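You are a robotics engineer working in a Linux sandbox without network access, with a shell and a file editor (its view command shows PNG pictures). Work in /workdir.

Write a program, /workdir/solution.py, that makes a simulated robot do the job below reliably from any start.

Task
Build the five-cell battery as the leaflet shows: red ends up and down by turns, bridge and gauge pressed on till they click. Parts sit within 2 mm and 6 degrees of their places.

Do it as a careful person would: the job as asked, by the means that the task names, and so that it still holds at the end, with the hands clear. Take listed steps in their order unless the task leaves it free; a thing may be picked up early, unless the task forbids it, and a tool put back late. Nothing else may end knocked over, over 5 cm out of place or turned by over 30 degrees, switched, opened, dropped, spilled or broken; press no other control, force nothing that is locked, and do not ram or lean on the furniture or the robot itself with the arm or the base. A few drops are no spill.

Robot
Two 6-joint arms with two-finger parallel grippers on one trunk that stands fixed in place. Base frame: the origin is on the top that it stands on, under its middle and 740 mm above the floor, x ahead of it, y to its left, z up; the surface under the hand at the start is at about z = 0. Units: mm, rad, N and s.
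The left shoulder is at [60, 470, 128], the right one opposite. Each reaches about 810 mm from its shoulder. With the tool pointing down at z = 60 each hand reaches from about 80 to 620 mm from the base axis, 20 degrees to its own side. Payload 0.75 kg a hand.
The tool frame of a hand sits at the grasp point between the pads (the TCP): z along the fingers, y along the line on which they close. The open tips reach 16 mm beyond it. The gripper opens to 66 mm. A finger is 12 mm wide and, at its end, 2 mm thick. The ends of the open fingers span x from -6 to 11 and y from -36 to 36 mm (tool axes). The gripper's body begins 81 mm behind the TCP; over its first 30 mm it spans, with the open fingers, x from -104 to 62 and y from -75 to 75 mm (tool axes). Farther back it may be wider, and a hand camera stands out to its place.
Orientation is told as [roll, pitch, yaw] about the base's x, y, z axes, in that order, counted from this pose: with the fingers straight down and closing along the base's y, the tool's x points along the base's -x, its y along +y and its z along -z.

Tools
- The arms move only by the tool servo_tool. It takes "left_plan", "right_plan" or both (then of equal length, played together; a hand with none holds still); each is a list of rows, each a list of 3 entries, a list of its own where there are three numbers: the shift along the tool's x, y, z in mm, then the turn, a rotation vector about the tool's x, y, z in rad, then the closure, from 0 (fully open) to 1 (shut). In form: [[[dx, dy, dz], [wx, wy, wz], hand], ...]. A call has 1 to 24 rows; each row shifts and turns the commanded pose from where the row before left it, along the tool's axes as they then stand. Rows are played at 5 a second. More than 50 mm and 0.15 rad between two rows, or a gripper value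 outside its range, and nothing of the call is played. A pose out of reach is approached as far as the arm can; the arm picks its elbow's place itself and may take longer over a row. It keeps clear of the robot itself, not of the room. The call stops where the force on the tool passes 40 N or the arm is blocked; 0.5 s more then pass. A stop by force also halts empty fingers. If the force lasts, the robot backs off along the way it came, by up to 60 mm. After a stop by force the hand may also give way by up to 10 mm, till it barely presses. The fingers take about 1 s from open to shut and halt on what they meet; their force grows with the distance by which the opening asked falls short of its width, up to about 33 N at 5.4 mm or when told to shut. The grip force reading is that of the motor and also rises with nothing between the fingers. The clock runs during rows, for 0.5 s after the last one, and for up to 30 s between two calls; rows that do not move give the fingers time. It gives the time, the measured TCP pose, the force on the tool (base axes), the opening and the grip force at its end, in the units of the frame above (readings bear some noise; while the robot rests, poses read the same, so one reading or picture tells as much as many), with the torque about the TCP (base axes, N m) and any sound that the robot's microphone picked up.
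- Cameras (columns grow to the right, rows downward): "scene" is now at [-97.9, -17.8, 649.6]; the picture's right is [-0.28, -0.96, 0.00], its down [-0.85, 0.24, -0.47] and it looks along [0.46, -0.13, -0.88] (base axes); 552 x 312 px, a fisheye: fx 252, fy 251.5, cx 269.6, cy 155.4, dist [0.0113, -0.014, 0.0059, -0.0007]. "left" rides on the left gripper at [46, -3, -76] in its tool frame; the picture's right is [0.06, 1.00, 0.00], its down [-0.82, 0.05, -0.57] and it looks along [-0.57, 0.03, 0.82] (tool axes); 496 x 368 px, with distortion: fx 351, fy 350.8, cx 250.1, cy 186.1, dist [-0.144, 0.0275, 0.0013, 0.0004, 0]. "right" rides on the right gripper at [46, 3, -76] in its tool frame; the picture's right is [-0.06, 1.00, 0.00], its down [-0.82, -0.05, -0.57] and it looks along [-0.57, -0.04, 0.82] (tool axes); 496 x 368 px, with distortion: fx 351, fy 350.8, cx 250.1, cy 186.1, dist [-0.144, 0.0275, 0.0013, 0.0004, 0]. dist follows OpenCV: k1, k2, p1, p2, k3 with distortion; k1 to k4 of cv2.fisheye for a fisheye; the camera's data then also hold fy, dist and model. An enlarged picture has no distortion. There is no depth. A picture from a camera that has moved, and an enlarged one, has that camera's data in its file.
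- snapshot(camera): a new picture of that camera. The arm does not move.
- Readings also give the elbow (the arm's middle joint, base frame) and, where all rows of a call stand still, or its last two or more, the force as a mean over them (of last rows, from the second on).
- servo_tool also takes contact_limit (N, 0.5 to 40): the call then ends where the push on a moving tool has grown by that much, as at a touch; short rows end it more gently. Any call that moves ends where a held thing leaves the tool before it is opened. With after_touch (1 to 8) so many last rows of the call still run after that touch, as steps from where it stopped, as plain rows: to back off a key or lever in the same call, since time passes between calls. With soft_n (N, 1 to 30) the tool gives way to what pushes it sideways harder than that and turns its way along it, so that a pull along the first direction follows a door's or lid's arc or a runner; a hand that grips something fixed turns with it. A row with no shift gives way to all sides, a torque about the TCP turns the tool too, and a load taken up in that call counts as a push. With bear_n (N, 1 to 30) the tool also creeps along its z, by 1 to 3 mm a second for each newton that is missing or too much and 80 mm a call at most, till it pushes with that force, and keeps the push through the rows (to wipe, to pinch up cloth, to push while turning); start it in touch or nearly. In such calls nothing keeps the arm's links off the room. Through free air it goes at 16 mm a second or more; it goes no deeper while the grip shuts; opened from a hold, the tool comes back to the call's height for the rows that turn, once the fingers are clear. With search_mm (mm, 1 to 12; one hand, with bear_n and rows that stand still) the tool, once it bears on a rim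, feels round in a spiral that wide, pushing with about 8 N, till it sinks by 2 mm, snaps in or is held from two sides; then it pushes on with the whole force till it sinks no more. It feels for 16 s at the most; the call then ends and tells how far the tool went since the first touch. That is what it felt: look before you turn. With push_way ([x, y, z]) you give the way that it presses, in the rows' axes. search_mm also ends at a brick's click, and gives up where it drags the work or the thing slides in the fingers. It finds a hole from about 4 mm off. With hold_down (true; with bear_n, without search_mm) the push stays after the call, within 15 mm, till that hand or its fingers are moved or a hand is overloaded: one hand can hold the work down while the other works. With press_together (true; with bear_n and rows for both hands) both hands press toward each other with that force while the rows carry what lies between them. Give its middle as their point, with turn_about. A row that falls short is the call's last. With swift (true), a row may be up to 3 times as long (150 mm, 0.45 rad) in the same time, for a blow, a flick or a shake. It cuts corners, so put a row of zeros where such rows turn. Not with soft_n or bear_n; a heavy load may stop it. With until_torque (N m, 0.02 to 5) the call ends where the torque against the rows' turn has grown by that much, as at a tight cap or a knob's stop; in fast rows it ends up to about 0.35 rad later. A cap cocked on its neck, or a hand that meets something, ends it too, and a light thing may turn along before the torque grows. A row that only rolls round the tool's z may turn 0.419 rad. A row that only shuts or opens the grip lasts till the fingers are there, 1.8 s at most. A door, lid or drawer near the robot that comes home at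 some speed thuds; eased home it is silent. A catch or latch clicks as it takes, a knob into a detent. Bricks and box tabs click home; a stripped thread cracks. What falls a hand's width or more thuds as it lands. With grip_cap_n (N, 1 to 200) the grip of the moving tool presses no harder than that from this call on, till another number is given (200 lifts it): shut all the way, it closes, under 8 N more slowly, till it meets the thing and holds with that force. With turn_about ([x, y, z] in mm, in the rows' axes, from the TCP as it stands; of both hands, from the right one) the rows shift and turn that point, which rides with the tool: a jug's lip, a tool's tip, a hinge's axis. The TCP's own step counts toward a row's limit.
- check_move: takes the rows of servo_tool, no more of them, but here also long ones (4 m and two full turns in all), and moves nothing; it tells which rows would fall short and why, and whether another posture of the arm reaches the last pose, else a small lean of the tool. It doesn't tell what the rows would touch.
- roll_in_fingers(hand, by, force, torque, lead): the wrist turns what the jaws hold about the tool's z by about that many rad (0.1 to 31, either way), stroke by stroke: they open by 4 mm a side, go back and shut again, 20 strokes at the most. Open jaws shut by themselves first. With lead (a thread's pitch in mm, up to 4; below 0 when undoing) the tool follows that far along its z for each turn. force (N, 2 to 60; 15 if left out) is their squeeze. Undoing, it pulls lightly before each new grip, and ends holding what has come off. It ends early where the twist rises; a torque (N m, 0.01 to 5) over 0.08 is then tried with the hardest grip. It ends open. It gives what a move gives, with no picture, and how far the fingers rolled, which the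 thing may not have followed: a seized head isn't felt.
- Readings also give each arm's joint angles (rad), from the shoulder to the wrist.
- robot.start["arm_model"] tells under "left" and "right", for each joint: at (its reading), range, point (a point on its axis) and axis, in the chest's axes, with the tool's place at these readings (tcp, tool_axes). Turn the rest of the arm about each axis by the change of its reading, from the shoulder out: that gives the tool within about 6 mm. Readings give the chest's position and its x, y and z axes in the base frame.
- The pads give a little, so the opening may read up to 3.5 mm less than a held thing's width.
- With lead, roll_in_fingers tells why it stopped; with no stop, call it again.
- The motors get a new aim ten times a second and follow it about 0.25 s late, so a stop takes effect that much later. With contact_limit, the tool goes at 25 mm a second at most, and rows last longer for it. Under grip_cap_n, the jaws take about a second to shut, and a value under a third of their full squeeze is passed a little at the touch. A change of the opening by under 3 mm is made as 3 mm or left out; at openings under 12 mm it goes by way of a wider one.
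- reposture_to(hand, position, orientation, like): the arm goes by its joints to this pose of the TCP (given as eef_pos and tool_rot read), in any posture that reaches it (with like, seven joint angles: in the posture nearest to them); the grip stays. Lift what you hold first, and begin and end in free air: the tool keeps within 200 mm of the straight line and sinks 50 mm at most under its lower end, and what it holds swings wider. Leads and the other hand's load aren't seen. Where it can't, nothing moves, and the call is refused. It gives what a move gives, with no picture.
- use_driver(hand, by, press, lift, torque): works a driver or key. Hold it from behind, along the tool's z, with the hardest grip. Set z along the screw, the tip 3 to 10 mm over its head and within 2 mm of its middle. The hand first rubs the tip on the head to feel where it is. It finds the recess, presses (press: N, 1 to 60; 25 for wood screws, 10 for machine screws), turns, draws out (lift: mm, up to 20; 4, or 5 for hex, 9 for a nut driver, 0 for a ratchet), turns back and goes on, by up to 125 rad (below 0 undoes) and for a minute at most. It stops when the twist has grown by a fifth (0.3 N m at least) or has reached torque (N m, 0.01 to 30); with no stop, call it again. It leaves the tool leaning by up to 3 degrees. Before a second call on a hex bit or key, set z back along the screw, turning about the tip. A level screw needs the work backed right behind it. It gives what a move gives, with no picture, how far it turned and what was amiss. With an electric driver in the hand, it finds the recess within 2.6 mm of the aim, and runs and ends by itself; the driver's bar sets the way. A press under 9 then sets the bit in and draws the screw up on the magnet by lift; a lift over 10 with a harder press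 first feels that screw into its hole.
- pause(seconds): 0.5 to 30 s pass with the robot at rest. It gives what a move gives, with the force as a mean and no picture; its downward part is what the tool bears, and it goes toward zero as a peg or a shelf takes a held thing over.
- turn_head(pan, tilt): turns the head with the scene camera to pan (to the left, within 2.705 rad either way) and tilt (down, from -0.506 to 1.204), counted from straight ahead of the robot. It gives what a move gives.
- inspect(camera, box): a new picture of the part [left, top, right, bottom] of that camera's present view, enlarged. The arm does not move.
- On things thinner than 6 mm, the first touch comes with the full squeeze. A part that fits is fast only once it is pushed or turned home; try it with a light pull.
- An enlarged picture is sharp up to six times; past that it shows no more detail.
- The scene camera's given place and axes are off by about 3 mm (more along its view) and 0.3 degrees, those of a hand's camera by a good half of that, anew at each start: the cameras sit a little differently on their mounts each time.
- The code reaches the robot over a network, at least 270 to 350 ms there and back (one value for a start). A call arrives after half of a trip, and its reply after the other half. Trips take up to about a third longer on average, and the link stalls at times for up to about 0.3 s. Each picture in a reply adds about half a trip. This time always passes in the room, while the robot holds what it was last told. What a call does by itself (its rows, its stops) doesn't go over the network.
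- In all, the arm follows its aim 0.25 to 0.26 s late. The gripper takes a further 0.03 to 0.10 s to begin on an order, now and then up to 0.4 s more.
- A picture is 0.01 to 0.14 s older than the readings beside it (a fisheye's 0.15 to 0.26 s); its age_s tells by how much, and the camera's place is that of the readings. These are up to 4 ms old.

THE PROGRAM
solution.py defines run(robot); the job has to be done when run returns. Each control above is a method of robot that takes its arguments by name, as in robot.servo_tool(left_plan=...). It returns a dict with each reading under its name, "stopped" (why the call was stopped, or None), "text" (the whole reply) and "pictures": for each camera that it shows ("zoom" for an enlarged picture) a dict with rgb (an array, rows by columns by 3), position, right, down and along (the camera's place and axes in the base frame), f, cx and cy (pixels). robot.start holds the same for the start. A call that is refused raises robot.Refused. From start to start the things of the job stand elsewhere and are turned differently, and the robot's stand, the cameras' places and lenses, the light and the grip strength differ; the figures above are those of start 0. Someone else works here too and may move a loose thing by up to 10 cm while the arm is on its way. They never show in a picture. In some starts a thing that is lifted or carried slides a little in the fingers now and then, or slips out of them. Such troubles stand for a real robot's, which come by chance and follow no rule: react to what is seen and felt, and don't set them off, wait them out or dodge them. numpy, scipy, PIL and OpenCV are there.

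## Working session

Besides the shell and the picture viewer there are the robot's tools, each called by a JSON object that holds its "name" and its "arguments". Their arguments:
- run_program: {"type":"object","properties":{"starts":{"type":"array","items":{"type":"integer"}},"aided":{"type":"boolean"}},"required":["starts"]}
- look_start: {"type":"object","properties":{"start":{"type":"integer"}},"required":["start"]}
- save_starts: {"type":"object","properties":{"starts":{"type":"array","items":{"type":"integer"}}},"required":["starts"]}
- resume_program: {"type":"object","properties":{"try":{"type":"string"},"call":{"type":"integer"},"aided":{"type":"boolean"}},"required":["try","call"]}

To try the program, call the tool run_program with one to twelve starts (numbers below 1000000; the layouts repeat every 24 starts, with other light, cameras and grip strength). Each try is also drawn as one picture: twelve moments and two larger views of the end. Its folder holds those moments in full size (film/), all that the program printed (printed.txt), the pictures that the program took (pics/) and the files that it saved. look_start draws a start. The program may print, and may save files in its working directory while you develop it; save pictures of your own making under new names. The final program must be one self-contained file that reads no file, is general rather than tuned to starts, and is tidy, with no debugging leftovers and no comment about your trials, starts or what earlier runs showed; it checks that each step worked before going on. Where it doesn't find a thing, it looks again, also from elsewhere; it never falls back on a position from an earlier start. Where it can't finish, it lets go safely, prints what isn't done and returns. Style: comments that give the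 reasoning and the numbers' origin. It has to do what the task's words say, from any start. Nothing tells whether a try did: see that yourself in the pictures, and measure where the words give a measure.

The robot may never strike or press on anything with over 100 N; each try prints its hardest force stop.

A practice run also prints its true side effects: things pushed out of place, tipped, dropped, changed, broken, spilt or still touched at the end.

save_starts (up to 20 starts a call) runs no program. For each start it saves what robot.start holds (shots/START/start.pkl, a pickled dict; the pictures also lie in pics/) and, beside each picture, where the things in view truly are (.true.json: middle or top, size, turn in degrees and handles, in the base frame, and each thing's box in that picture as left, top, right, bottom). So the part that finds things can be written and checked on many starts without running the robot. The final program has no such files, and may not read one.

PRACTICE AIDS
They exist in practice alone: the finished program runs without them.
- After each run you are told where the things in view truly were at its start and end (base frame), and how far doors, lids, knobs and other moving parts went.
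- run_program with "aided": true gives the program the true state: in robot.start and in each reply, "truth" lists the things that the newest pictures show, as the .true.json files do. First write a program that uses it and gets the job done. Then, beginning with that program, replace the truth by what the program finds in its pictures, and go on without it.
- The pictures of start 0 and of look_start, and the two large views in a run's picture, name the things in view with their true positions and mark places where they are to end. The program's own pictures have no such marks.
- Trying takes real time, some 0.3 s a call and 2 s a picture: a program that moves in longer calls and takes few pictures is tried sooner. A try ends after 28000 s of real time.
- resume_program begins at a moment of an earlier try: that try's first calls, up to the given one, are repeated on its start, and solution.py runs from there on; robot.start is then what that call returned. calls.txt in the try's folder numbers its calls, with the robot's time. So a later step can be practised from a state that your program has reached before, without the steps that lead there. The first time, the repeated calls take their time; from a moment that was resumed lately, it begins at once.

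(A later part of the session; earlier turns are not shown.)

```bash
cd /workdir; cat src/p4_vision.py src/p5_arm.py
```

```text
# ---------------------------------------------------------------- vision

# The paints' colours under white light, the table's taken as 1.
PALETTE = np.array([(1, 1, 1), (.25, .25, .27), (1.2, .62, .12), (.55, .35, .85), (1.1, .22, .2), (.22, .52, .27),
                    (1.05, .85, .55), (.7, .7, .72), (.95, .95, .95), (1.25, 1.18, 1.08)])
SEEN_AS = np.array([TABLE, BLACK, ORANGE, PURPLE, RED, GREEN, WOOD, TABLE, TABLE, TABLE])
Edges = namedtuple("Edges", "points pixels normals before beyond")
Fit = namedtuple("Fit", "pose information quality")


class Picture:
    """An enlarged picture, which is free of distortion, with its colours balanced on the table's.

    Its paints are named on a grid of samples, `pitch` pixels apart.
    """

    def __init__(self, data, white, pitch=3):
        self.f, self.centre = data["f"], np.array([data["cx"], data["cy"]])
        self.pose, self.rgb, self.pitch = camera_pose(data), data["rgb"], pitch
        self.size = np.array(self.rgb.shape[1::-1])
        self.soft = cv2.GaussianBlur(self.rgb.astype(np.float32), (0, 0), 0.8) / np.float32(white)
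        self.paints = name_paints(self.soft[::pitch, ::pitch].copy())
        self.samples = np.indices(self.paints.shape)[::-1].reshape(2, -1).T * pitch
        self.hidden = np.zeros(self.paints.shape, np.uint8)

    def hide(self, corners):
        """Mark what lies behind a convex piece of the robot."""
        if (corners[:, 2] > 5).sum() > 2:
            outline = cv2.convexHull(np.int32(self.pixels(corners[corners[:, 2] > 5]) / self.pitch * 16))
            cv2.fillConvexPoly(self.hidden, outline, 1, shift=4)

    def pixels(self, points):
        return points[..., :2] / np.maximum(points[..., 2:], 1) * self.f + self.centre

    def rays(self, pixels):
        return np.c_[(pixels - self.centre) / self.f, np.ones(len(pixels))]

    def shows(self, pixels):
        inside = ((pixels > 4) & (pixels < self.size - 5)).all(1)
        column, row = np.clip(pixels / self.pitch + 0.5, 0, np.array(self.hidden.shape[::-1]) - 1).astype(int).T
        return inside & (self.hidden[row, column] == 0)


def name_paints(colours):
    """The likeliest paint of each pixel. Orange turns pink in a glare."""
    hue, saturation, value = cv2.split(cv2.cvtColor(colours, cv2.COLOR_RGB2HSV))
    tinted = (saturation > 0.2) & (saturation * value > 0.06)
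    return np.select([tinted & ((hue < 13) | (hue > 330)),
                      tinted & (hue < 48) & (saturation > np.interp(hue, (20, 32), (0.3, 0.7))),
                      tinted & (hue < 56) & (value > 0.3),
                      tinted & (hue >= 56) & (hue < 175),
                      tinted & (hue > 245),
                      value < 0.5],
                     [RED, ORANGE, WOOD, GREEN, PURPLE, BLACK], TABLE)


def camera_pose(data):
    axes = np.array([data["right"], data["down"], data["along"]]).T
    return frame(Rotation.from_matrix(axes).as_matrix(), data["position"])


def cast(bodies, rays):
    """Depth, paint, face and body that each ray meets first; bodies are (kind, pose in the camera)."""
    depth = np.full(len(rays), np.inf)
    paint, face, body = np.zeros(len(rays), int), np.zeros(len(rays), int), np.full(len(rays), -1)
    unit = rays / np.linalg.norm(rays, axis=1)[:, None]
    for n, (kind, pose) in enumerate(bodies):
        middle = apply(pose, kind.middle)
        near = np.flatnonzero(middle @ middle - (unit @ middle) ** 2 < kind.radius ** 2)
        eye, own = inv(pose)[:3, 3], (rays[near] @ pose[:3, :3]).T + 1e-12
        for k, prism in enumerate(kind.prisms if len(near) else ()):
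            distance, side = prism.hit(eye, own)
            first = distance < depth[near]
            met = near[first]
            depth[met], paint[met], body[met] = distance[first], prism.paint, n
            face[met] = (n * 64 + k + 1) * 64 + side[first]
    return depth, paint, face, body


def sketch(picture, bodies):
    """The paint that each sample should show, and the number of the body there."""
    _, paint, _, body = cast(bodies, picture.rays(picture.samples))
    return SEEN_AS[paint].reshape(picture.paints.shape), body.reshape(picture.paints.shape)


def grown(mask, by):
    return cv2.dilate(np.uint8(mask), np.ones((2 * by + 1,) * 2)) > 0


def unexplained(picture, bodies):
    """The samples that show neither the robot nor the paint of one of these bodies."""
    paint, body = sketch(picture, bodies)
    free = picture.hidden == 0
    for colour in range(BLACK, GREY):
        free &= ~(grown(paint == colour, 1) & (picture.paints == colour))
    for n, (kind, _) in enumerate(bodies):
        if kind is LEAFLET:         # its many small drawings are not in the model
            free &= body != n
    return free


def misses(picture, kind):
    """How much each sample speaks against the body's being there; a foreign paint may just lie on top of it."""
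    return np.where(np.isin(picture.paints, [TABLE, WOOD, *kind.colours]), 1, 0.25)


def agreement(picture, bodies):
    """For each colour of the first body, how many samples agree with the picture and how many bear on it."""
    kind = bodies[0][0]
    paint, body = sketch(picture, bodies)
    shown, counts = picture.hidden == 0, []
    near = grown((body == 0) & (paint != TABLE), 3) & shown
    for colour in kind.colours:
        due, seen = (body == 0) & (paint == colour) & shown, picture.paints == colour
        lacking = misses(picture, kind)[due & ~grown(seen, 1)].sum()
        counts.append(((due & seen).sum(), lacking + (near & seen & ~grown(paint == colour, 1)).sum()))
    return np.array(counts)[:, 0], np.sum(counts, 1) + 1


def slide(picture, free, kind, pose, doubt):
    """Move a body across the picture, as far as `doubt` allows, to where its paints match best; with the score."""
    paint = sketch(picture, [(kind, pose)])[0]
    own = paint != TABLE
    if not own.any():
        return 0, pose
    layers = [(grown(own, 2) & ~own, -0.5 * np.isin(picture.paints, kind.colours))]
    layers += [(paint == colour, np.where(picture.paints == colour, 1, -misses(picture, kind))) for colour in kind.colours]
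    score = sum(fftconvolve(np.float32(votes * free), np.float32(mask[::-1, ::-1])) for mask, votes in layers)
    moves = (np.indices(score.shape).reshape(2, -1).T - own.shape + 1)[:, ::-1] * picture.pitch
    ray = picture.rays(picture.samples[own.ravel()].mean(0)[None])
    middle = apply(inv(pose), ray * apply(pose, kind.middle)[2])
    jacobian = slopes(picture, pose, middle[[0, 0]], np.eye(2))
    firmness = np.linalg.inv(jacobian @ doubt @ jacobian.T)
    best = np.argmax(score.ravel() - 1e6 * ((moves @ firmness * moves).sum(1) > 16))      # within four sigmas
    return score.flat[best], pose @ step(doubt @ jacobian.T @ firmness @ moves[best])


def visible_edges(picture, bodies):
    """The edge points of the first body that show, with no other edge within 2.5 px to confuse them."""
    kind, pose = bodies[0]
    edges = kind.edges(inv(pose)[:3, 3])
    points = apply(pose, edges[:, :3])
    pixels = picture.pixels(points)
    along = picture.pixels(apply(pose, edges[:, :3] + 0.1 * edges[:, 3:])) - pixels
    length = np.hypot(*along.T) + 1e-9
    normals = along[:, ::-1] * [-1, 1] / length[:, None]
    keep = np.flatnonzero(picture.shows(pixels) & (points[:, 2] > 20) & (length * points[:, 2] > 0.02 * picture.f))
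    keep = keep[cast(bodies, picture.rays(pixels[keep]))[0] > points[keep, 2] - 0.3]
    probes = np.vstack([pixels[keep] + s * normals[keep] for s in (-2.5, -0.3, 0.3, 2.5)])
    _, paint, face, _ = (result.reshape(4, -1) for result in cast(bodies, picture.rays(probes)))
    plain = (paint[0] == paint[1]) & (paint[2] == paint[3]) & (face[1] != face[2])
    plain &= (paint[1] != paint[2]) | ((face[0] == face[1]) & (face[2] == face[3]))
    keep = keep[plain]
    return Edges(edges[keep, :3], pixels[keep], normals[keep], paint[1, plain], paint[2, plain])


def find_edges(picture, edges, reach):
    """How far along its normal each edge point really lies, and how distinct it is there (0 to 1)."""
    way = np.arange(-reach - 2, reach + 2.1, 0.5)
    lines = edges.pixels[:, None] + way[None, :, None] * edges.normals[:, None]
    aside = (edges.normals[:, ::-1] * [-1.5, 1.5])[:, None]
    colour = sum(cv2.remap(picture.soft, np.float32(lines + k * aside), None, cv2.INTER_LINEAR,
                           borderMode=cv2.BORDER_REPLICATE) for k in (-1, 0, 1)) / 3
    change, way = colour[:, 2:] - colour[:, :-2], way[1:-1]
    strength = np.linalg.norm(change, axis=2)
    # Between two paints that differ clearly, the colour has to change the right way.
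    expected = PALETTE[edges.beyond] - PALETTE[edges.before]
    contrast = np.linalg.norm(expected, axis=1)[:, None]
    strength[(contrast > 0.4) & (np.einsum("nkc,nc->nk", change, expected) < 0.2 * contrast * strength)] = 0
    peak = (strength[:, 1:-1] >= strength[:, :-2]) & (strength[:, 1:-1] > strength[:, 2:])
    score = peak * np.sqrt(strength[:, 1:-1]) * np.exp(-0.5 * (way[1:-1] / (0.6 * reach)) ** 2)
    best, rows = score.argmax(1) + 1, np.arange(len(score))
    a, b, c = (strength[rows, best + k] for k in (-1, 0, 1))
    weight = np.clip((b - 0.02) / 0.09, 0, 1) * (score.max(1) > 0)      # the grain reaches 0.02
    return (way[best] + 0.25 * (a - c) / np.minimum(a - 2 * b + c, -1e-6)) * (weight > 0), weight


def slopes(picture, pose, points, normals):
    """Pixels that each point moves along its normal per unit of the body's twist."""
    seen = apply(pose, points)
    pull = np.c_[normals, -(normals * seen[:, :2]).sum(1) / seen[:, 2]] * picture.f / seen[:, 2:] @ pose[:3, :3]
    return np.c_[pull, np.cross(points, pull)]


def fit_edges(picture, bodies, start, doubt, widest):
    """Fit the first body to the picture, from `start`; its listed pose is the prior, `doubt` its covariance.

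    The quality is the share of its edges, by their contrast, that then lie within 1.2 px or 0.4 mm of a real one.
    """
    (kind, prior), pose, firmness = bodies[0], start, np.linalg.inv(doubt)
    for reach in np.geomspace(widest, 3, 4):
        edges = visible_edges(picture, [(kind, pose)] + bodies[1:])
        if len(edges.points) < 12:
            return None
        offset, weight = find_edges(picture, edges, reach)
        jacobian = slopes(picture, pose, edges.points, edges.normals)
        so_far, x = twist(inv(prior) @ pose), np.zeros(6)
        for scale in reach / np.arange(1, 6):
            # Errors run alike along an edge, so each point counts as no better than half the reach.
            trust = weight / (1 + ((offset - jacobian @ x) / scale) ** 2) ** 2 / (reach / 2) ** 2
            information = jacobian.T @ (jacobian * trust[:, None])
            x = np.linalg.solve(information + firmness, jacobian.T @ (trust * offset) - firmness @ so_far)
        pose = pose @ step(x)
    clear = np.clip(np.linalg.norm(PALETTE[edges.beyond] - PALETTE[edges.before], axis=1) / 0.4, 0.1, 1)
    met = (abs(offset - jacobian @ x) < max(1.2, 0.4 * picture.f / pose[2, 3])) & (weight > 0.1)
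    return Fit(pose, information, clear[met].sum() / (clear.sum() + 2))


def rated_fit(picture, bodies, start, doubt, widest):
    """An edge fit, after its merit: 1 where all its edges and all its colours agree with the picture."""
    fit = fit_edges(picture, bodies, start, doubt, widest)
    if fit is None:
        return 0, None
    # Each colour counts by the root of its area, so that a small one, like a red end, has its say.
    hits, total = agreement(picture, [(bodies[0][0], fit.pose)] + bodies[1:])
    colours = (hits / np.sqrt(total)).sum() / np.sqrt(total).sum()
    if bodies[0][0] is HOLDER:      # a glare turns its black as light as the table, and it has edges enough
        colours = max(colours, fit.quality)
    return (fit.quality + colours) / 2, fit


# ---------------------------------------------------------------- the arm

# The right arm's sizes and joint ranges, as robot.start["arm_model"] gives them (its third joint is fixed).
SHOULDER, UPPER_ARM, FOREARM, WRIST = np.array([60., -470., 128.]), np.array([60., 0., 300.]), 300., 199.8
# The ranges are cut by 0.1 rad to leave room for corrections; the wrist's bend keeps off its singularity at 0.
LOWEST, HIGHEST = np.array([-2.95, -1.7, 0.35, -2.95, 0.3, -2.95]), np.array([2.95, 1.12, 3.0, 2.95, 2.1, 2.95])
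DOWN = turn(y=np.pi)                # the tool's axes when its roll, pitch and yaw are 0
WIDE = 66.                          # the gripper's full opening


def links(joints):
    """The frames after the six joints, the last of them moved out to the TCP."""
    waist = frame(origin=SHOULDER) @ turn(z=joints[0])
    upper = waist @ turn(y=joints[1])
    fore = upper @ shift(*UPPER_ARM) @ turn(y=joints[2])
    rolled = fore @ shift(z=FOREARM) @ turn(z=joints[3])
    bent = rolled @ turn(y=joints[4])
    return waist, upper, fore, rolled, bent, bent @ turn(z=joints[5]) @ shift(z=WRIST)


def tool_pose(joints):
    return links(joints)[-1]


def tool_slopes(joints):
    """The tool's twist per radian of each joint."""
    frames = links(joints)
    return np.array([adjoint(inv(frames[-1]) @ link)[:, axis] for link, axis in zip(frames, (5, 4, 4, 5, 4, 5))]).T


def joints_for(tool):
    """The elbow-up joint angles for a pose of the tool, or for many; beyond its reach the arm is stretched toward it."""
    x, y, z = np.moveaxis(tool[..., :3, 3] - WRIST * tool[..., :3, 2] - SHOULDER, -1, 0)
    upper, crook = np.linalg.norm(UPPER_ARM), np.arctan2(UPPER_ARM[0], UPPER_ARM[2])
    bend = np.arccos(np.clip((x ** 2 + y ** 2 + z ** 2 - upper ** 2 - FOREARM ** 2) / (2 * upper * FOREARM), -1, 1))
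    lean = np.arctan2(np.hypot(x, y), z) - np.arctan2(FOREARM * np.sin(bend), upper + FOREARM * np.cos(bend))
    waist, pitch = np.arctan2(y, x), lean + bend
    along = np.stack([np.sin(pitch) * np.cos(waist), np.sin(pitch) * np.sin(waist), np.cos(pitch)], -1)
    side = np.stack([-np.sin(waist), np.cos(waist), 0 * waist], -1)
    rest = np.stack([np.cross(side, along), side, along], -2) @ tool[..., :3, :3]      # the tool in the forearm's axes
    return np.stack([waist, lean - crook, bend + crook, np.arctan2(rest[..., 1, 2], rest[..., 0, 2]),
                     np.arccos(np.clip(rest[..., 2, 2], -1, 1)), np.arctan2(rest[..., 2, 1], -rest[..., 2, 0])], -1)


def spare_turn(joints):
    """How far each joint is from the nearer end of its range."""
    return np.minimum(joints - LOWEST, HIGHEST - joints)


def arch(start, goal, height, drawn_in=0, count=9):
    """A way by the joints, on which the shoulder rises by `height` and the elbow draws the hand in."""
    shares = np.linspace(0, 1, count)
    way = start + np.outer(shares ** 2 * (3 - 2 * shares), goal - start)
    way += np.outer(np.sin(np.pi * shares), (0, -height - drawn_in, drawn_in, 0, 0, 0))
    return np.clip(way, np.min([LOWEST, start, goal], 0), np.max([HIGHEST, start, goal], 0))


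def read_tool(reply):
    return frame(Rotation.from_euler("xyz", reply["right_tool_rot"]).as_matrix(), reply["right_eef_pos"]) @ DOWN


def stride(before, after):
    """The move between two sets of joint angles, in rows of the longest kind (50 mm, 0.15 rad) less a margin."""
    move = twist(inv(tool_pose(before)) @ tool_pose(after))
    return max(np.linalg.norm(move[:3]) / 48, np.linalg.norm(move[3:]) / 0.144)


def paced(way, pace):
    """Rows along a list of joint angles, at `pace` of the top speed, gentle at both ends."""
    gone = np.cumsum([0] + [stride(a, b) + 1e-9 for a, b in zip(way, way[1:])])
    count = int(gone[-1] / pace + 2)
    speed = np.minimum(1, np.minimum(np.arange(count) + 0.7, count - 0.3 - np.arange(count)) / 2)
    marks = np.cumsum(speed) / speed.sum() * gone[-1]
    return list(np.array([np.interp(marks, gone, joint) for joint in np.transpose(way)]).T)


class Arm:
    """Drives the right arm by its joint readings, making up for the joints' sag and friction.

    A joint that turns comes to rest at its aim, plus its sag, less its drag in the way it turned.
    Both are learned after every free move, starting from what is usual for this arm.
    """

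    def __init__(self, robot):
        self.robot, self.clicks = robot, 0
        self.load = None                # the width of what the fingers hold
        self.take(robot.start)
        self.aim, self.closure = self.joints, 0.
        self.sag, self.drag = np.zeros(6), np.array([3, 17, 11, 4, 5, 4]) * 1e-3
        self.doubt = np.array([np.diag([8e-3, 0.3 * drag]) ** 2 for drag in self.drag])

    def take(self, reply):
        self.joints, self.opening = joints_for(read_tool(reply)), reply["right_grip_width"]
        self.push = reply["right_wrist_force"][2]
        self.clicks += bool(re.search("heard:.*(snap|click)", reply["text"]))

    def row(self, before, after):
        move = twist(inv(tool_pose(before)) @ tool_pose(after))
        return [move[:3].tolist(), move[3:].tolist(), self.closure]

    def play(self, aims, **options):
        """Send joint aims as rows; a step that is too long for one row is split."""
        rows = []
        for aim in aims:
            way = np.linspace(self.aim, aim, int(1.03 * stride(self.aim, aim)) + 2)
            rows += [self.row(*pair) for pair in zip(way, way[1:])]
            self.aim = aim
        for part in np.array_split(np.arange(len(rows)), -(-len(rows) // 24)):
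            reply = self.robot.servo_tool(right_plan=[rows[k] for k in part], **options)
            self.take(reply)
            halt = reply["stopped"] or ("a pose was out of reach" if "out of reach" in reply["text"] else "")
            if halt:
                self.aim = self.joints      # the next rows count from where the arm is
                self.doubt[:, 0, 0] += 8e-3 ** 2
            if self.load and ("left the tool" in halt or self.opening < self.load - 5):
                raise Dropped("the part has left the fingers")
            if halt:
                raise Halted(halt)

    def reaches(self, tool):
        """Whether the robot, which keeps a distance from its own body, would come to this reading of the tool."""
        way = [*arch(self.aim, joints_for(tool @ shift(z=-80)), 0.35), joints_for(tool) - self.sag]
        return "fall short" not in self.robot.check_move(right_plan=[self.row(*pair) for pair in zip(way, way[1:])])["text"]

    def follow(self, rows, opening=None, free=True, **options):
        """Move through these joint readings, one a row; `free` says that nothing is touched on the way."""
        if opening is not None:
            self.closure = 1 - float(opening) / WIDE
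        trail = [self.joints] * 3 + rows
        # A joint has to be led by its whole drag as soon as it is to turn by 2 mrad.
        ways = [np.clip((row - earlier) / 2e-3, -1, 1) for row, earlier in zip(rows, trail)]
        aims = [row - self.sag + way * self.drag for row, way in zip(rows, ways)]
        self.play(aims + aims[-1:], **options)
        self.doubt[:, 0, 0] += (1e-3 + 8e-3 * min(1, np.linalg.norm(rows[-1] - trail[0]))) ** 2
        for j in np.flatnonzero(abs(ways[-1]) == 1) if free else ():
            weights = np.array([1, -ways[-1][j]])
            gain = self.doubt[j] @ weights / (weights @ self.doubt[j] @ weights + 2e-3 ** 2)
            self.sag[j], self.drag[j] = (self.sag[j], self.drag[j]) + gain * (self.joints[j] - rows[-1][j])
            self.doubt[j] -= np.outer(gain, weights @ self.doubt[j])

    def grip(self, opening):
        """Work the fingers alone, and wait for them."""
        self.closure = 1 - float(opening) / WIDE
        self.play([self.aim] * 2)


def slab(*sections):
    """Corners of a solid between two rectangles, each given as z, two x and two y."""
    return np.array([(x, y, z) for z, xs, ys in sections for x, y in product(xs, ys)], float)


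def finger(side, opening):
    """A finger's three pieces in the tool's frame: a wedge, thin at the tip, whose pad leans back a little."""
    sections = [(z, xs, side * (opening / 2 + np.array(ys))) for z, xs, ys in (
        (16, (-3, 8), (0, 2)), (-30, (-19, 24), (3, 23)), (-52, (-28, 33), (5, 28)), (-75, (-20, 25), (6, 28)))]
    return [slab(*pair) for pair in zip(sections, sections[1:])]


def block(xs, ys, zs):
    return slab(*[(z, xs, ys) for z in zs])


# The finger rail, the camera, the bracket opposite it and the wrist, in the tool's frame.
HAND = [block((-24, 32), (-75, 75), (-75, -104)), block((32, 62), (-11, 11), (-68, -92)),
        block((-108, -20), (-26, 26), (-98, -150)), block((-42, 42), (-42, 42), (-104, -235))]


def studded(piece, gap):
    """Points on the faces of a piece, about `gap` apart."""
    corners = piece.reshape(2, 2, 2, 3)
    counts = [2 + int(np.linalg.norm(np.diff(corners, axis=k), axis=3).max() / gap) for k in range(3)]
    shares = [np.linspace((1, 0), (0, 1), count) for count in counts]
    outer = np.ones(counts, bool)
    outer[1:-1, 1:-1, 1:-1] = False
    return np.einsum("ai,bj,ck,ijkx->abcx", *shares, corners)[outer]
```

```bash
cd /workdir; cat src/p6_filter.py src/p7_sight.py
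```

```text
# ---------------------------------------------------------------- what is known, and how well

class Node:
    """A frame that hangs on another one, or on the bench. Its error is a twist in its own axes."""

    def __init__(self, number, kind=None):
        self.slot, self.kind = slice(6 * number, 6 * number + 6), kind
        self.parent = self.local = None             # no local pose: not found yet, or lost

    @property
    def found(self):
        return self.local is not None and (self.parent is None or self.parent.found)

    @property
    def pose(self):
        return self.parent.pose @ self.local if self.parent else self.local

    @property
    def skin(self):
        return apply(self.pose, self.kind.skin)

    def jacobian(self, size):
        rows = adjoint(inv(self.local)) @ self.parent.jacobian(size) if self.parent else np.zeros((6, size))
        rows[:, self.slot] += np.eye(6)
        return rows

    def correct(self, error):
        if self.local is not None:
            self.local = self.local @ step(error)


class Tool(Node):
    """The true tool frame. Its errors are the six angles by which the joints differ from their readings."""
    found = True

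    def __init__(self, number, arm):
        super().__init__(number)
        self.arm, self.offsets = arm, np.zeros(6)

    @property
    def joints(self):
        return self.arm.joints + self.offsets

    @property
    def pose(self):
        return tool_pose(self.joints)

    def jacobian(self, size):
        rows = np.zeros((6, size))
        rows[:, self.slot] = tool_slopes(self.joints)
        return rows

    def correct(self, error):
        self.offsets = self.offsets + error


class Belief:
    """One Kalman filter over the tool, the two cameras and all things."""

    def __init__(self, arm, kinds):
        self.tool, self.hand, self.head = Tool(0, arm), Node(1), Node(2)
        self.things = [Node(number, kind) for number, kind in enumerate(kinds, 3)]
        self.size = 6 * (3 + len(kinds))
        self.doubt = np.zeros((self.size, self.size))

    def put(self, node, parent, local, doubt):
        """Forget all about a node, and hang it up anew."""
        node.parent, node.local = parent, local
        self.doubt[node.slot], self.doubt[:, node.slot] = 0, 0
        self.loosen(node, doubt)

    def loosen(self, node, doubt):
        self.doubt[node.slot, node.slot] += doubt

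    def between(self, viewer, node):
        """The node's pose in the viewer's frame (None is the bench's), and how all errors bear on that."""
        if viewer is None:
            return node.pose, node.jacobian(self.size)
        pose = inv(viewer.pose) @ node.pose
        return pose, node.jacobian(self.size) - adjoint(inv(pose)) @ viewer.jacobian(self.size)

    def hand_over(self, node, parent):
        """From now on the node moves with this parent."""
        change = np.eye(self.size)
        node.local, change[node.slot] = self.between(parent, node)
        node.parent, self.doubt = parent, change @ self.doubt @ change.T

    def observe(self, jacobian, surprise, noise):
        gain = self.doubt @ jacobian.T @ np.linalg.inv(jacobian @ self.doubt @ jacobian.T + noise)
        keep = np.eye(self.size) - gain @ jacobian
        self.doubt = keep @ self.doubt @ keep.T + gain @ noise @ gain.T
        for node in (self.tool, self.hand, self.head, *self.things):
            node.correct((gain @ surprise)[node.slot])

    def absorb(self, jacobian, doubt, moved, information, floor):
        """Take in an edge fit that has `moved` a pose from its prior, whose covariance was `doubt`."""
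        strengths, ways = np.linalg.eigh(information)
        root = (ways * np.sqrt(np.maximum(strengths, 1e-9))).T
        alone = moved + np.linalg.solve(root.T @ root, np.linalg.solve(doubt, moved))     # without the prior's pull
        self.observe(root @ jacobian, root @ alone, np.eye(6) + root @ floor @ root.T)


# ---------------------------------------------------------------- looking

HEAD = -0.5, 1.0                    # pan and tilt that put the whole work area in the middle of the fisheye
AREA = (70, 520), (-630, 170)       # x and y between which the job's things are looked for
KINDS = [LEAFLET, BOARD, RACK, HOLDER, BRIDGE, SPACER, CARD, GAUGE] + [CELL] * 5      # in the order of the search
SCATTER = np.random.default_rng(0).normal(size=(40, 6))     # where a poor fit begins again, in sigmas


def grid(xs, ys, gap, z=0):
    return np.array([(x, y, z) for x in np.arange(xs[0], xs[1] + 1, gap) for y in np.arange(ys[0], ys[1] + 1, gap)])


def in_area(point):
    return all(low < value < high for value, (low, high) in zip(point, AREA))


def resting(kind, rest, x, y, yaw, floor):
    """The pose of a thing that rests on a level floor with its middle over x, y."""
    pose = turn(z=yaw) @ rest
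    middle, lowest = apply(pose, kind.middle), apply(pose, kind.corners)[:, 2].min()
    return shift(x - middle[0], y - middle[1], 0 if kind.lean == LEVEL else floor - lowest) @ pose


def resting_doubt(kind, pose, across):
    """The covariance of such a pose."""
    return spread([across, across, 0.2 + 25 * kind.lean, kind.lean, kind.lean, 0.2], level_at(pose, kind.middle))


class Sight(Belief):
    """Finds the things with the head's camera, and keeps track of them with both cameras."""

    def __init__(self, robot, arm):
        super().__init__(arm, KINDS)
        self.robot, self.arm = robot, arm
        self.holder, self.bridge, self.spacer, self.card, self.gauge, *self.cells = self.things[3:]
        robot.turn_head(pan=HEAD[0], tilt=HEAD[1])
        self.lens = {self.head: robot.snapshot(camera="scene")["pictures"]["scene"],
                     self.hand: robot.start["pictures"]["right"]}
        self.mount = inv(read_tool(robot.start)) @ camera_pose(self.lens[self.hand])
        # The errors are those that the robot's description names.
        self.doubt_joints()
        self.put(self.hand, self.tool, self.mount, spread([1.5] * 3 + [0.004] * 3))
        self.put(self.head, None, camera_pose(self.lens[self.head]), spread([3, 3, 5] + [0.005] * 3))
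        self.white, self.last_joints = {}, arm.joints

    def doubt_joints(self):
        self.put(self.tool, None, None, np.eye(6) * 0.025 ** 2)
        self.tool.offsets = np.zeros(6)

    def known(self, *left_out):
        return [thing for thing in self.things if thing.found and thing not in left_out]

    def nudged(self, thing, by):
        """Allow for a thing's having been pushed along by about so many mm."""
        self.loosen(thing, spread(by * np.array([1, 1, thing.kind.lean, 0.03 * thing.kind.lean, 0.03 * thing.kind.lean, 1 / thing.kind.radius]),
                                  level_at(thing.pose, thing.kind.middle)))

    def bodies(self, camera, things):
        view = inv(camera.pose)
        return [(thing.kind, view @ thing.pose) for thing in things]

    def photograph(self, camera, points, pitch=3):
        """An enlarged picture round these points, with the robot marked in it; None if they are out of view."""
        lens, seen = self.lens[camera], apply(inv(camera.pose), points)
        size = np.array(lens["rgb"].shape[1::-1])
        aside = np.hypot(*seen[:, :2].T) + 1e-9
        angle = np.arctan2(aside, seen[:, 2])
        # Only a box is wanted, so both lenses are taken simply: the hand's lies between a pinhole and a fisheye.
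        radius = angle if camera is self.head else (angle + np.tan(np.minimum(angle, 1.2))) / 2
        pixels = [lens["cx"], lens["cy"]] + seen[:, :2] * (lens["f"] * radius / aside)[:, None]
        pixels = pixels[((pixels > 0) & (pixels < size)).all(1)]
        if len(pixels) < 3:
            return None
        margin = 8 if camera is self.head else 30
        half = np.maximum(np.ptp(pixels, axis=0) / 2 + margin, size.max() / 12 if camera is self.head else size / 5)
        middle = (pixels.min(0) + pixels.max(0)) / 2
        box = np.r_[np.maximum(middle - half, 0), np.minimum(middle + half, size)]
        data = self.robot.inspect(camera="scene" if camera is self.head else "right", box=box.astype(int).tolist())["pictures"]["zoom"]
        if camera is self.hand:     # the arm may have crept on since its last reading
            self.arm.joints = joints_for(camera_pose(data) @ inv(self.mount))
        # The joints' errors change a little with the posture: by some mrad for a radian.
        self.loosen(self.tool, np.eye(6) * (2e-3 ** 2 * np.linalg.norm(self.arm.joints - self.last_joints)))
        self.last_joints = self.arm.joints
        picture = Picture(data, self.white.get(camera, 128), pitch)
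        self.hide_robot(picture, camera)
        if camera not in self.white:
            self.white[camera] = self.table_colour(picture, camera)
            hidden, picture = picture.hidden, Picture(data, self.white[camera], pitch)
            picture.hidden = hidden
        return picture

    def table_colour(self, picture, camera):
        """Most of the work area is bare table, so the median of what shows of it is the table's colour."""
        pixels = picture.pixels(apply(inv(camera.pose), grid((100, 400), (-330, 150), 8)))
        column, row = pixels[picture.shows(pixels)].astype(int).T
        return np.median(picture.rgb[row, column], axis=0)

    def hide_robot(self, picture, camera):
        view, tool = inv(camera.pose), self.tool.pose
        pieces = [apply(tool, piece) for side in (1, -1) for piece in finger(side, self.arm.opening)]
        margin = 1.5
        if camera is self.head:
            _, upper, fore, rolled, _, _ = links(self.tool.joints)
            limbs = [upper[:3, 3], apply(upper, (0, 0, UPPER_ARM[2])), fore[:3, 3], rolled[:3, 3]]
            pieces += [apply(tool, piece) for piece in HAND]
            pieces += [np.vstack([ends[0] + 42 * BALL, ends[1] + 42 * BALL]) for ends in zip(limbs, limbs[1:])]
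            for tier in ARM_BASE:
                picture.hide(apply(view, tier.skin))
            # Until the hand's camera has seen the bench, the arm's place is known only roughly.
            margin = 3 + 400 * np.sqrt(np.diag(self.doubt)[self.tool.slot].max())
        for piece in pieces:
            picture.hide(apply(view, (piece[:, None] + margin * BALL).reshape(-1, 3)))

    def measure(self, picture, camera, thing, reach=10):
        """Fit a thing to a picture. True if it is about where it should be, False if not, None if it hardly shows."""
        prior, jacobian = self.between(camera, thing)
        bodies = self.bodies(camera, [thing] + self.known(thing))
        if agreement(picture, bodies)[1].sum() < 40:
            return None
        # No fit is better than the model: 0.15 mm across the line of sight, 0.4 % along it, and 3 mrad.
        middle = apply(prior, thing.kind.middle)
        floor = spread([0.15, 0.15, 0.004 * middle[2]] + [3e-3] * 3, inv(prior) @ frame(origin=middle))
        doubt = jacobian @ self.doubt @ jacobian.T + floor
        merit, fit = rated_fit(picture, bodies, prior, doubt, reach)
        if merit < 0.8:
            free, start = unexplained(picture, bodies[1:]), prior
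            for _ in range(2):
                start = slide(picture, free, thing.kind, start, doubt)[1]
            scattered = [prior @ step(jump) for jump in SCATTER @ np.linalg.cholesky(doubt).T]
            tried = [picture.pixels(apply(prior, thing.kind.corners))]
            for start in [start] + scattered:
                corners = picture.pixels(apply(start, thing.kind.corners))
                if merit < 0.8 and abs(corners - tried).max((1, 2)).min() > 8:      # a fit reaches that far by itself
                    tried.append(corners)
                    merit, fit = max((merit, fit), rated_fit(picture, bodies, start, doubt, 10), key=first)
        if fit is None:
            return None
        moved = twist(inv(prior) @ fit.pose)
        if merit < 0.55 or moved @ np.linalg.solve(doubt, moved) > 50:
            return False
        self.absorb(jacobian, doubt, moved, fit.information, floor)
        return True

    def find(self, thing, camera, overview):
        """Look for a thing at every patch of its main colour that nothing known explains, the largest first."""
        kind, eye = thing.kind, camera.pose
        free = unexplained(overview, self.bodies(camera, self.known()))
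        count, _, stats, middles = cv2.connectedComponentsWithStats(np.uint8(free & (overview.paints == kind.colours[0])))
        areas, best = stats[:, cv2.CC_STAT_AREA], (0.55, None, None)
        for patch in sorted(range(1, count), key=lambda n: -areas[n])[:8]:
            ray = overview.rays(middles[[patch]] * overview.pitch)[0] @ eye[:3, :3].T
            spot = eye[:3, 3] + ray * (20 - eye[2, 3]) / ray[2]
            if best[0] < 0.8 and areas[patch] > kind.radius / 8 and (in_area(spot) or kind is LEAFLET):
                picture = self.photograph(camera, spot + 1.4 * kind.radius * BALL)
                best = max(best, (*self.search(kind, camera, picture, spot), picture), key=first)
        _, pose, picture = best
        if picture is not None:
            self.put(thing, None, pose, resting_doubt(kind, pose, 20))
            if not self.measure(picture, camera, thing, 4):
                thing.local = None
            elif kind.lean > 0.1:
                self.settle(thing)

    def search(self, kind, camera, picture, spot):
        """Try every way of resting and every yaw near a spot; gives the merit and the pose of the best."""
        view, others = inv(camera.pose), self.bodies(camera, self.known())
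        free, floor = unexplained(picture, others), self.floor_under(spot[None])[0]

        def slid(pose, across):
            score, seen = slide(picture, free, kind, view @ pose, resting_doubt(kind, pose, across))
            return score, inv(view) @ seen

        def fitted(pose, reach):
            seen = view @ pose
            merit, fit = rated_fit(picture, [(kind, seen)] + others, seen, resting_doubt(kind, pose, 10), reach)
            shown = picture.shows(picture.pixels(apply(seen, kind.skin))).mean()
            return merit * min(1, shown / 0.8), inv(view) @ fit.pose if fit else pose

        best = 0, None
        for rest, odds in kind.rests:
            if best[0] > 0.95 * odds:
                break
            yaws = circle(48 if kind.radius > 60 else 24)
            tries = [slid(resting(kind, rest, *spot[:2], yaw, floor), kind.radius / 5) for yaw in yaws]
            peaks = [this for k, this in enumerate(tries) if this[0] >= max(tries[k - 1][0], tries[k + 1 - len(yaws)][0])]
            merit, pose = max((fitted(slid(pose, 5)[1], 10) for _, pose in sorted(peaks, key=first)[-4:]), key=first)
            if kind.lean > 0.1 and 0.4 < merit < 0.9:     # it may lean on a board's edge
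                pivot = frame(origin=apply(pose, kind.middle))
                leans = [pivot @ turn(0.35 * np.cos(way), 0.35 * np.sin(way)) @ inv(pivot) @ pose for way in circle(8)]
                merit, pose = max((merit + 0.02, pose), *(fitted(lean, 5) for lean in leans), key=first)
            best = max(best, (merit * odds, pose), key=first)
        return best

    def floor_under(self, points):
        """The height of the table, or of a board or plate, under each point."""
        floor = np.zeros(len(points))
        for board in self.known():
            if board.kind in (BOARD, RACK, HOLDER):
                plate = board.kind.prisms[0]
                floor[(abs(apply(inv(board.pose), points)[:, :2] - plate.middle) < plate.half - 1).all(1)] = BASE_TOP
        return floor

    def settle(self, thing):
        """A loose thing touches what it lies on, which tells its distance better than its size does."""
        points, up = thing.skin, thing.pose[2, :3]
        gap = (points[:, 2] - self.floor_under(points)).min()
        self.observe(np.r_[up, np.cross(thing.kind.middle, up)][None] @ thing.jacobian(self.size), [-gap], np.eye(1))

    def check(self, thing):
        """Measure a thing with the head's camera; it is lost if that shows it to be gone."""
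        picture = self.photograph(self.head, thing.skin)
        verdict = picture and self.measure(picture, self.head, thing)
        if verdict is False:
            thing.local = None
        return verdict

    def survey(self, camera):
        """Search the camera's whole view for all that is missing."""
        missing = [thing for thing in self.things if thing.local is None]
        overview = missing and self.photograph(camera, grid(*AREA, 30), pitch=2)
        for thing in missing if overview else ():
            self.find(thing, camera, overview)
```

```bash
cd /workdir; cat src/p8_plan.py; cat dev/layer.py
```

```text
# ---------------------------------------------------------------- planning

Grip = namedtuple("Grip", "pose width")         # the tool's pose in the part's frame, and the part's width there
PAD = 2.5, 16                       # x of the fingers' middle and z of their tips, in the tool's frame
BACK_OFF = 45                       # from a grip to the pose from which it is looked at
STEEPEST = np.radians(57)           # a flatter tool has its camera on the table
REGRIP = 3                          # the cost of putting a part down on the way; a plain grip in the open costs 0.2


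def grips(points, width, bite, angles, across=np.eye(4)):
    """Grips that close along the part's y (turned by `across`) at these points, with the tips `bite` beyond them.

    The angles, in degrees about the closing line, count from a hand that comes down the part's z.
    """
    return [Grip(shift(*point) @ across @ turn(y=np.radians(angle)) @ DOWN @ turn(z=half) @ shift(-PAD[0], 0, bite - PAD[1]), width)
            for point, angle, half in product(points, angles, (0, np.pi))]


LENGTHWISE, EDGEWISE = turn(z=np.pi / 2), turn(x=np.pi / 2)
GRIPS = {
    # Only the top 6.5 mm of the card, its ends and a gap of 18 mm in its middle are free of chips.
    CARD: (grips([(0, 0, 14.5)], 1.6, 5, (0, 20, -20, 35, -35))
           + grips([(23, 0, 15.5)], 1.6, 3.5, (30,)) + grips([(-23, 0, 15.5)], 1.6, 3.5, (-30,))),
    # A tip that leans on a lying cell clears the table by 2 mm.
    CELL: (grips([(0, 0, 20)], 18, 4, (0, 15, 37, 45, 53, 90)) + grips([(0, 0, -20)], 18, 4, (180, 165, 143, 135, 127, 90))
           + grips([(0, 0, 0)], 18, 4, (90, 70, 110)) + grips([(0, 0, 27), (0, 0, -27)], 18, 4, (90,))),
    SPACER: grips([(x, 0, 0) for x in (0, -24, 24)], 28, 2.5, (0,)),
    BRIDGE: grips([(x, 0, 0) for x in (0, -24, 24)], 32, 4.5, (0,)),
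    # The gauge's lowest 5.2 mm go into the socket.
    GAUGE: (grips([(0, 0, 3)], 17.8, 3.5, (0,)) + grips([(0, 0, 3)], 34, 3.5, (0,), LENGTHWISE)
            + grips([(0, 0, 3)], 17.8, 2, (20, 37)) + grips([(0, 0, 3)], 34, 2, (20, 37, 50), LENGTHWISE)
            + grips([(0, 0, 0)], 17.8, 2.5, (20, 45, 90, 135, 160, 180))
            + grips([(0, 0, 0)], 34, 2.5, (20, 45, 70, 90, 110, 135, 160, 180), LENGTHWISE)
            + grips([(0, 0, 0)], 17.4, 2.5, (0, 25, -25, 45, -45), EDGEWISE))}
# The turns that leave a part as it was.
SYMMETRIES = {kind: np.array([turn(z=angle) for angle in circle(count)])
              for kind, count in ((CARD, 1), (CELL, 24), (SPACER, 2), (BRIDGE, 1), (GAUGE, 2))}
# The gauge is so small and light that the pads turn it square to them from this far off, in rad.
SKEWS = {GAUGE: (0, 0.2, -0.2, 0.4, -0.4)}


def hull_points():
    """Points on the hand, the side of the finger that each belongs to, and the radius that closes the gaps between them."""
    pieces = [(piece, side, 10 if k else 4) for side in (1, -1) for k, piece in enumerate(finger(side, 0))]
    pieces += [(piece, 0, 15) for piece in HAND]
    rows = np.array([(*point, side, (gap - 4) / 2) for piece, side, gap in pieces for point in studded(piece, gap)])
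    return rows[:, :3], rows[:, 3:4] * (0, 0.5, 0), rows[:, 4]


HULL, HULL_SIDES, HULL_RADII = hull_points()


def room(points, radii, obstacles, enough):
    """The least gap between these balls and the obstacles, which are (kind, pose)."""
    gap = enough
    for kind, pose in obstacles:
        own = (points - pose[:3, 3]) @ pose[:3, :3]
        near = (abs(own - kind.middle) - kind.half).max(1) - radii < gap
        if near.any():
            gap = min(gap, (kind.distance(own[near]) - radii[near]).min())
    return gap


def off_limits(tool, enough):
    """About how far the hand is from the zone round the arm's base which the robot keeps it out of, however shut it is."""
    return room(apply(tool, HULL + WIDE * HULL_SIDES), 0 * HULL_RADII, [(KEEP_OUT, np.eye(4))], enough)


def clearance(joints, opening, obstacles, enough, load=np.zeros((0, 3))):
    """The room round the forearm, the hand and the points of its load.

    All is taken 2 mm higher than it is, since a fingertip that just clears a top is in no danger.
    """
    frames = links(joints)
    points = np.vstack([np.linspace(frames[2][:3, 3], frames[4][:3, 3], 8), apply(frames[5], np.vstack([HULL + opening * HULL_SIDES, load]))])
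    points[:, 2] += 2
    radii = np.r_[[48] * 8, HULL_RADII, np.zeros(len(load))]
    # The zone round the base is known to about 10 mm; within that, the robot itself is asked.
    return min(room(points, radii, obstacles, enough), (points[:, 2] - radii).min(), off_limits(frames[5], enough) + 12)


def strain(tools):
    """What poses of the tool cost by themselves: by their lean, and by joints near their ends."""
    lean, slant = np.arccos(np.clip(-tools[..., 2, 2], -1, 1)), tools[..., 2, 1]
    joints = joints_for(np.array([tools, tools @ shift(z=-BACK_OFF), lifted(tools, 35)]))
    spare = spare_turn(joints)
    cost = 2 * lean ** 2 + 8 * slant ** 2 + np.exp(-abs(spare[0]) / 0.12).sum(-1) + 0.03 * joints[0, ..., 5] ** 2
    # The fingers have to close about level.
    return np.where((lean < STEEPEST) & (abs(slant) < 0.45) & (spare.min((0, -1)) > 0), cost, np.inf)


def tightness(tool, width, obstacles):
    """What it costs that the open hand comes near other things, at a grip and on its way there."""
    gap = min(clearance(joints_for(tool @ shift(z=-back)), width + 5, obstacles, 10) + back / 12 for back in (0, 12, 28, BACK_OFF))
    return np.inf if gap < -1.5 else 6 * (np.exp(-gap / 2.5) - np.exp(-4))


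def stopovers(kind, obstacles):
    """The poses in which a part can be put down, at the two freest spots in front of the robot."""
    spots = grid((140, 320), (-330, 0), 20, 9)
    merit = np.array([room(spot[None], np.zeros(1), obstacles, 90) for spot in spots]) - 0.05 * np.linalg.norm(spots - (200, -200, 9), axis=1)
    best = spots[merit.argmax()]
    second = spots[np.argmax(merit - 1e3 * (np.linalg.norm(spots - best, axis=1) < 70))]
    return [resting(kind, rest, x, y, yaw, 0) for x, y, _ in (best, second) for rest, odds in kind.rests if odds == 1
            for yaw in circle(1 if kind is CELL and abs(rest[2, 2]) > 0.5 else 12)]


def skewed(pose, angle):
    """The pose of a thing after it has turned on the spot."""
    return frame(turn(z=angle)[:3, :3] @ pose[:3, :3], pose[:3, 3])


Move = namedtuple("Move", "cost skew grip target final")


def best_move(kind, pose, goal, obstacles, reluctance, held=None):
    """The first move of the cheapest way for a part to its goal, maybe by stopovers, where it is gripped anew.

    `held` is the grip that the part is in already. With no goal, any stopover will do. The dear checks, of
    tightness and of the caller's `reluctance` to have the tool at a pose, are made only on ways that look best.
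    """
    options, symmetries = GRIPS[kind] + [held] * bool(held), SYMMETRIES[kind]
    skews = (0,) if held else SKEWS.get(kind, (0,))
    stops = stopovers(kind, obstacles) if goal is None or kind is not CARD else []      # the card would fall over
    places = np.array([skewed(pose, skew) for skew in skews] + stops + [goal] * (goal is not None))[:, None] @ symmetries
    tools = places[:, None] @ np.array([grip.pose for grip in options])[:, None]
    cost = strain(tools) + 0.1                          # by place, grip and symmetry
    unchecked, sources = np.ones(cost.shape, bool), len(skews)
    ends = np.arange(sources, len(places)) if goal is None else np.array([len(places) - 1])
    weight = np.where(np.isin(np.arange(len(places)), ends), 2, 1)       # the last placing has to be the surest
    cost *= weight[:, None, None]
    # A grip far from the middle lets a part swing.
    swing = np.array([0.03 * np.linalg.norm(apply(grip.pose, (PAD[0], 0, 12))[:2]) for grip in options])
    cost[:sources] += 8 * np.abs(skews)[:, None, None] + swing[:, None]
    if held:
        cost[0], cost[0, -1], unchecked[0] = np.inf, 0, False
    while True:
        least = cost.min(2)
        takes = least + np.where(np.arange(len(options)) < len(GRIPS[kind]), 0, np.inf)
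        takes[0] = least[0]
        carries = takes[:, None] + least[None] + REGRIP     # from, to, grip
        carries[:, :sources] = np.inf
        totals, before, _ = dijkstra(carries.min(2), indices=range(sources), return_predecessors=True, min_only=True)
        way = [ends[totals[ends].argmin()]]
        if np.isinf(totals[way[0]]):
            return Move(np.inf, 0, None, None, False)
        while way[0] >= sources:
            way.insert(0, before[way[0]])
        stances = [(place, grip, cost[place, grip].argmin())
                   for leg in zip(way, way[1:]) for grip in [carries[leg].argmin()] for place in leg]
        doubtful = [stance for stance in stances if unchecked[stance]]
        if not doubtful:
            (source, grip, symmetry), (place, _, turned) = stances[:2]
            grip = Grip(symmetries[symmetry] @ options[grip].pose, options[grip].width)
            return Move(totals[way[-1]], skews[source], grip, places[place, turned], len(way) == 2 and goal is not None)
        for stance in doubtful:
            extra = tightness(tools[stance], options[stance[1]].width, obstacles)
            cost[stance] += weight[stance[0]] * (extra + reluctance(tools[stance]) if np.isfinite(extra) else extra)
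            unchecked[stance] = False




# ================= development layer =================
import pickle, time, traceback, os, builtins
np.set_printoptions(precision=2, suppress=True, linewidth=200)
LOG = open("log.txt", "w"); SHOTS = []; T0 = time.time(); NOW = [0., 0, ""]
def log(*a):
    builtins.print(f"{NOW[0]:.0f}s c{NOW[1]}", *[f"{x:.2f}" if isinstance(x, float) else x for x in a], file=LOG, flush=True)
def print(*a):
    log("TROUBLE", *a); builtins.print(f"{NOW[0]:.0f}s", *a)
class Proxy:
    def __init__(s, robot): s.r = robot; s.start = robot.start
    def __getattr__(s, name):
        def call(**k):
            r = getattr(s.r, name)(**k); NOW[1] += 1; NOW[0] = r.get("time") or NOW[0]
            extra = [l for l in r["text"].split("\n") if not l.startswith(("time", "left_", "right_", "chest", "head", "right joints", "taken", "left joints", "stops so far")) and "of its own" not in l]
            if extra and name != "check_move": log("TEXT", name, extra)
            return r
        return call
_rated = rated_fit; LAST = []
def rated_fit(picture, bodies, start, doubt, widest):
    m, fit = _rated(picture, bodies, start, doubt, widest); LAST.append((m, fit)); return m, fit
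_measure = Sight.measure; PNG = {}
def measure(self, picture, camera, thing, *a, **k):
    del LAST[:]
    bodies = self.bodies(camera, [thing] + self.known(thing)); prior, J = self.between(camera, thing); S = J @ self.doubt @ J.T
    v = _measure(self, picture, camera, thing, *a, **k)
    m, fit = max(LAST, key=first) if LAST else (0, None)
    cam = "hand" if camera is self.hand else "head"
    d = twist(inv(prior) @ fit.pose) if fit else np.zeros(6)
    log(f"  #{len(SHOTS)} {cam} {thing.kind.name} {v} m{m:.2f} q{fit.quality if fit else 0:.2f} n{len(LAST)} moved", d[:3].round(1), np.degrees(d[3:]).round(1), "sig", np.sqrt(np.diag(S))[:3].round(1))
    if PNG.get("of") is not picture: PNG.update(of=picture, png=cv2.imencode(".jpg", picture.rgb, [cv2.IMWRITE_JPEG_QUALITY, 97, cv2.IMWRITE_JPEG_SAMPLING_FACTOR, cv2.IMWRITE_JPEG_SAMPLING_FACTOR_444])[1])
    SHOTS.append(dict(call=NOW[1], cam=cam, bodies=[(KINDS.index(k), p) for k, p in bodies], fit=fit.pose if fit else None, S=S, v=v, m=m,
                      png=PNG["png"], f=picture.f, centre=picture.centre, hidden=picture.hidden, pitch=picture.pitch, white=self.white[camera], phase=NOW[2], pose=camera.pose, tool=self.tool.pose, opening=self.arm.opening))
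    return v
Sight.measure = measure
def describe(x):
    if isinstance(x, Node): return x.kind.name + (f"@{x.pose[:3, 3].round()} up{x.pose[:3, 2].round(2)}" if x.found else "")
    if isinstance(x, Step): return x.name
    if isinstance(x, Move): return f"cost {x.cost:.1f} skew {x.skew} w{x.grip.width} at {apply(x.grip.pose, (2.5, 0, 16)).round()} dir {x.grip.pose[:3, 2].round(2)}"
    if isinstance(x, Kind): return x.name
    if isinstance(x, np.ndarray) and x.shape == (4, 4): return f"@{x[:3, 3].round()} up{x[:3, 2].round(2)}"
    return ""
def traced(cls, name, show=None):
    f = getattr(cls, name)
    def g(self, *a, **k):
        NOW[2] = name
        log("DO", name, *map(describe, a))
        return f(self, *a, **k)
    setattr(cls, name, g)
for name in TRACED: traced(Job, name)
_follow = Arm.follow
def follow(self, rows, *a, **k):
    try: _follow(self, rows, *a, **k)
    finally:
        e = tool_pose(self.joints)[:3, 3] - tool_pose(rows[-1])[:3, 3]
        log(f"    follow n{len(rows)} at", tool_pose(self.joints)[:3, 3].round(), "err", e.round(1), "dq", ((self.joints - rows[-1]) * 1e3).round().astype(int), "F", self.force, "w", self.opening)
Arm.follow = follow
_take = Arm.take
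def take(self, reply): _take(self, reply); self.force = reply["right_wrist_force"]
Arm.take = take
Job.note = lambda self, *a: log("NOTE", *a)
class Saver(pickle.Pickler):
    def persistent_id(s, o):
        if isinstance(o, Proxy): return "robot"
        if isinstance(o, Kind): return ("kind", KINDS.index(o))
        if isinstance(o, type) and o.__name__ in ("Job", "Arm", "Sight", "Node", "Tool"): return ("class", o.__name__)
class Loader(pickle.Unpickler):
    def persistent_load(s, p): return s.robot if p == "robot" else KINDS[p[1]] if p[0] == "kind" else globals()[p[1]]
def save_state(job, tag):
    Saver(open(f"state_{tag}.pkl", "wb")).dump((NOW[1], job)); log("STATE", tag, "after call", NOW[1])
def load_state(robot, path):
    l = Loader(open(path, "rb")); l.robot = robot; NOW[1], job = l.load(); return job
_carry = Job.carry_out
def carry_out(self, stage):
    k = [i for i, s in enumerate(STEPS) if s is stage][0]
    save_state(self, f"c{NOW[1]}")
    if k == STOP_AT: raise SystemExit
    log("offsets deg", np.degrees(self.tool.offsets), "mount", twist(inv(self.sight.mount) @ self.sight.hand.local)[:3])
    return _carry(self, stage)
Job.carry_out = carry_out
_withdraw = Job.withdraw
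def withdraw(self): save_state(self, f"c{NOW[1]}"); return _withdraw(self)
Job.withdraw = withdraw
PATIENCE = min(PATIENCE, DEV_PATIENCE)
_run = run
def run(robot):
    robot = Proxy(robot)
    try:
        if RESUME: EXPERIMENT(load_state(robot, RESUME))
        else: _run(robot)
    except SystemExit: pass
    except Exception: log(traceback.format_exc()); builtins.print(traceback.format_exc()[-300:])
    log("END real", time.time() - T0, "cpu", time.process_time())
    pickle.dump(SHOTS, open("shots.pkl", "wb"))
```

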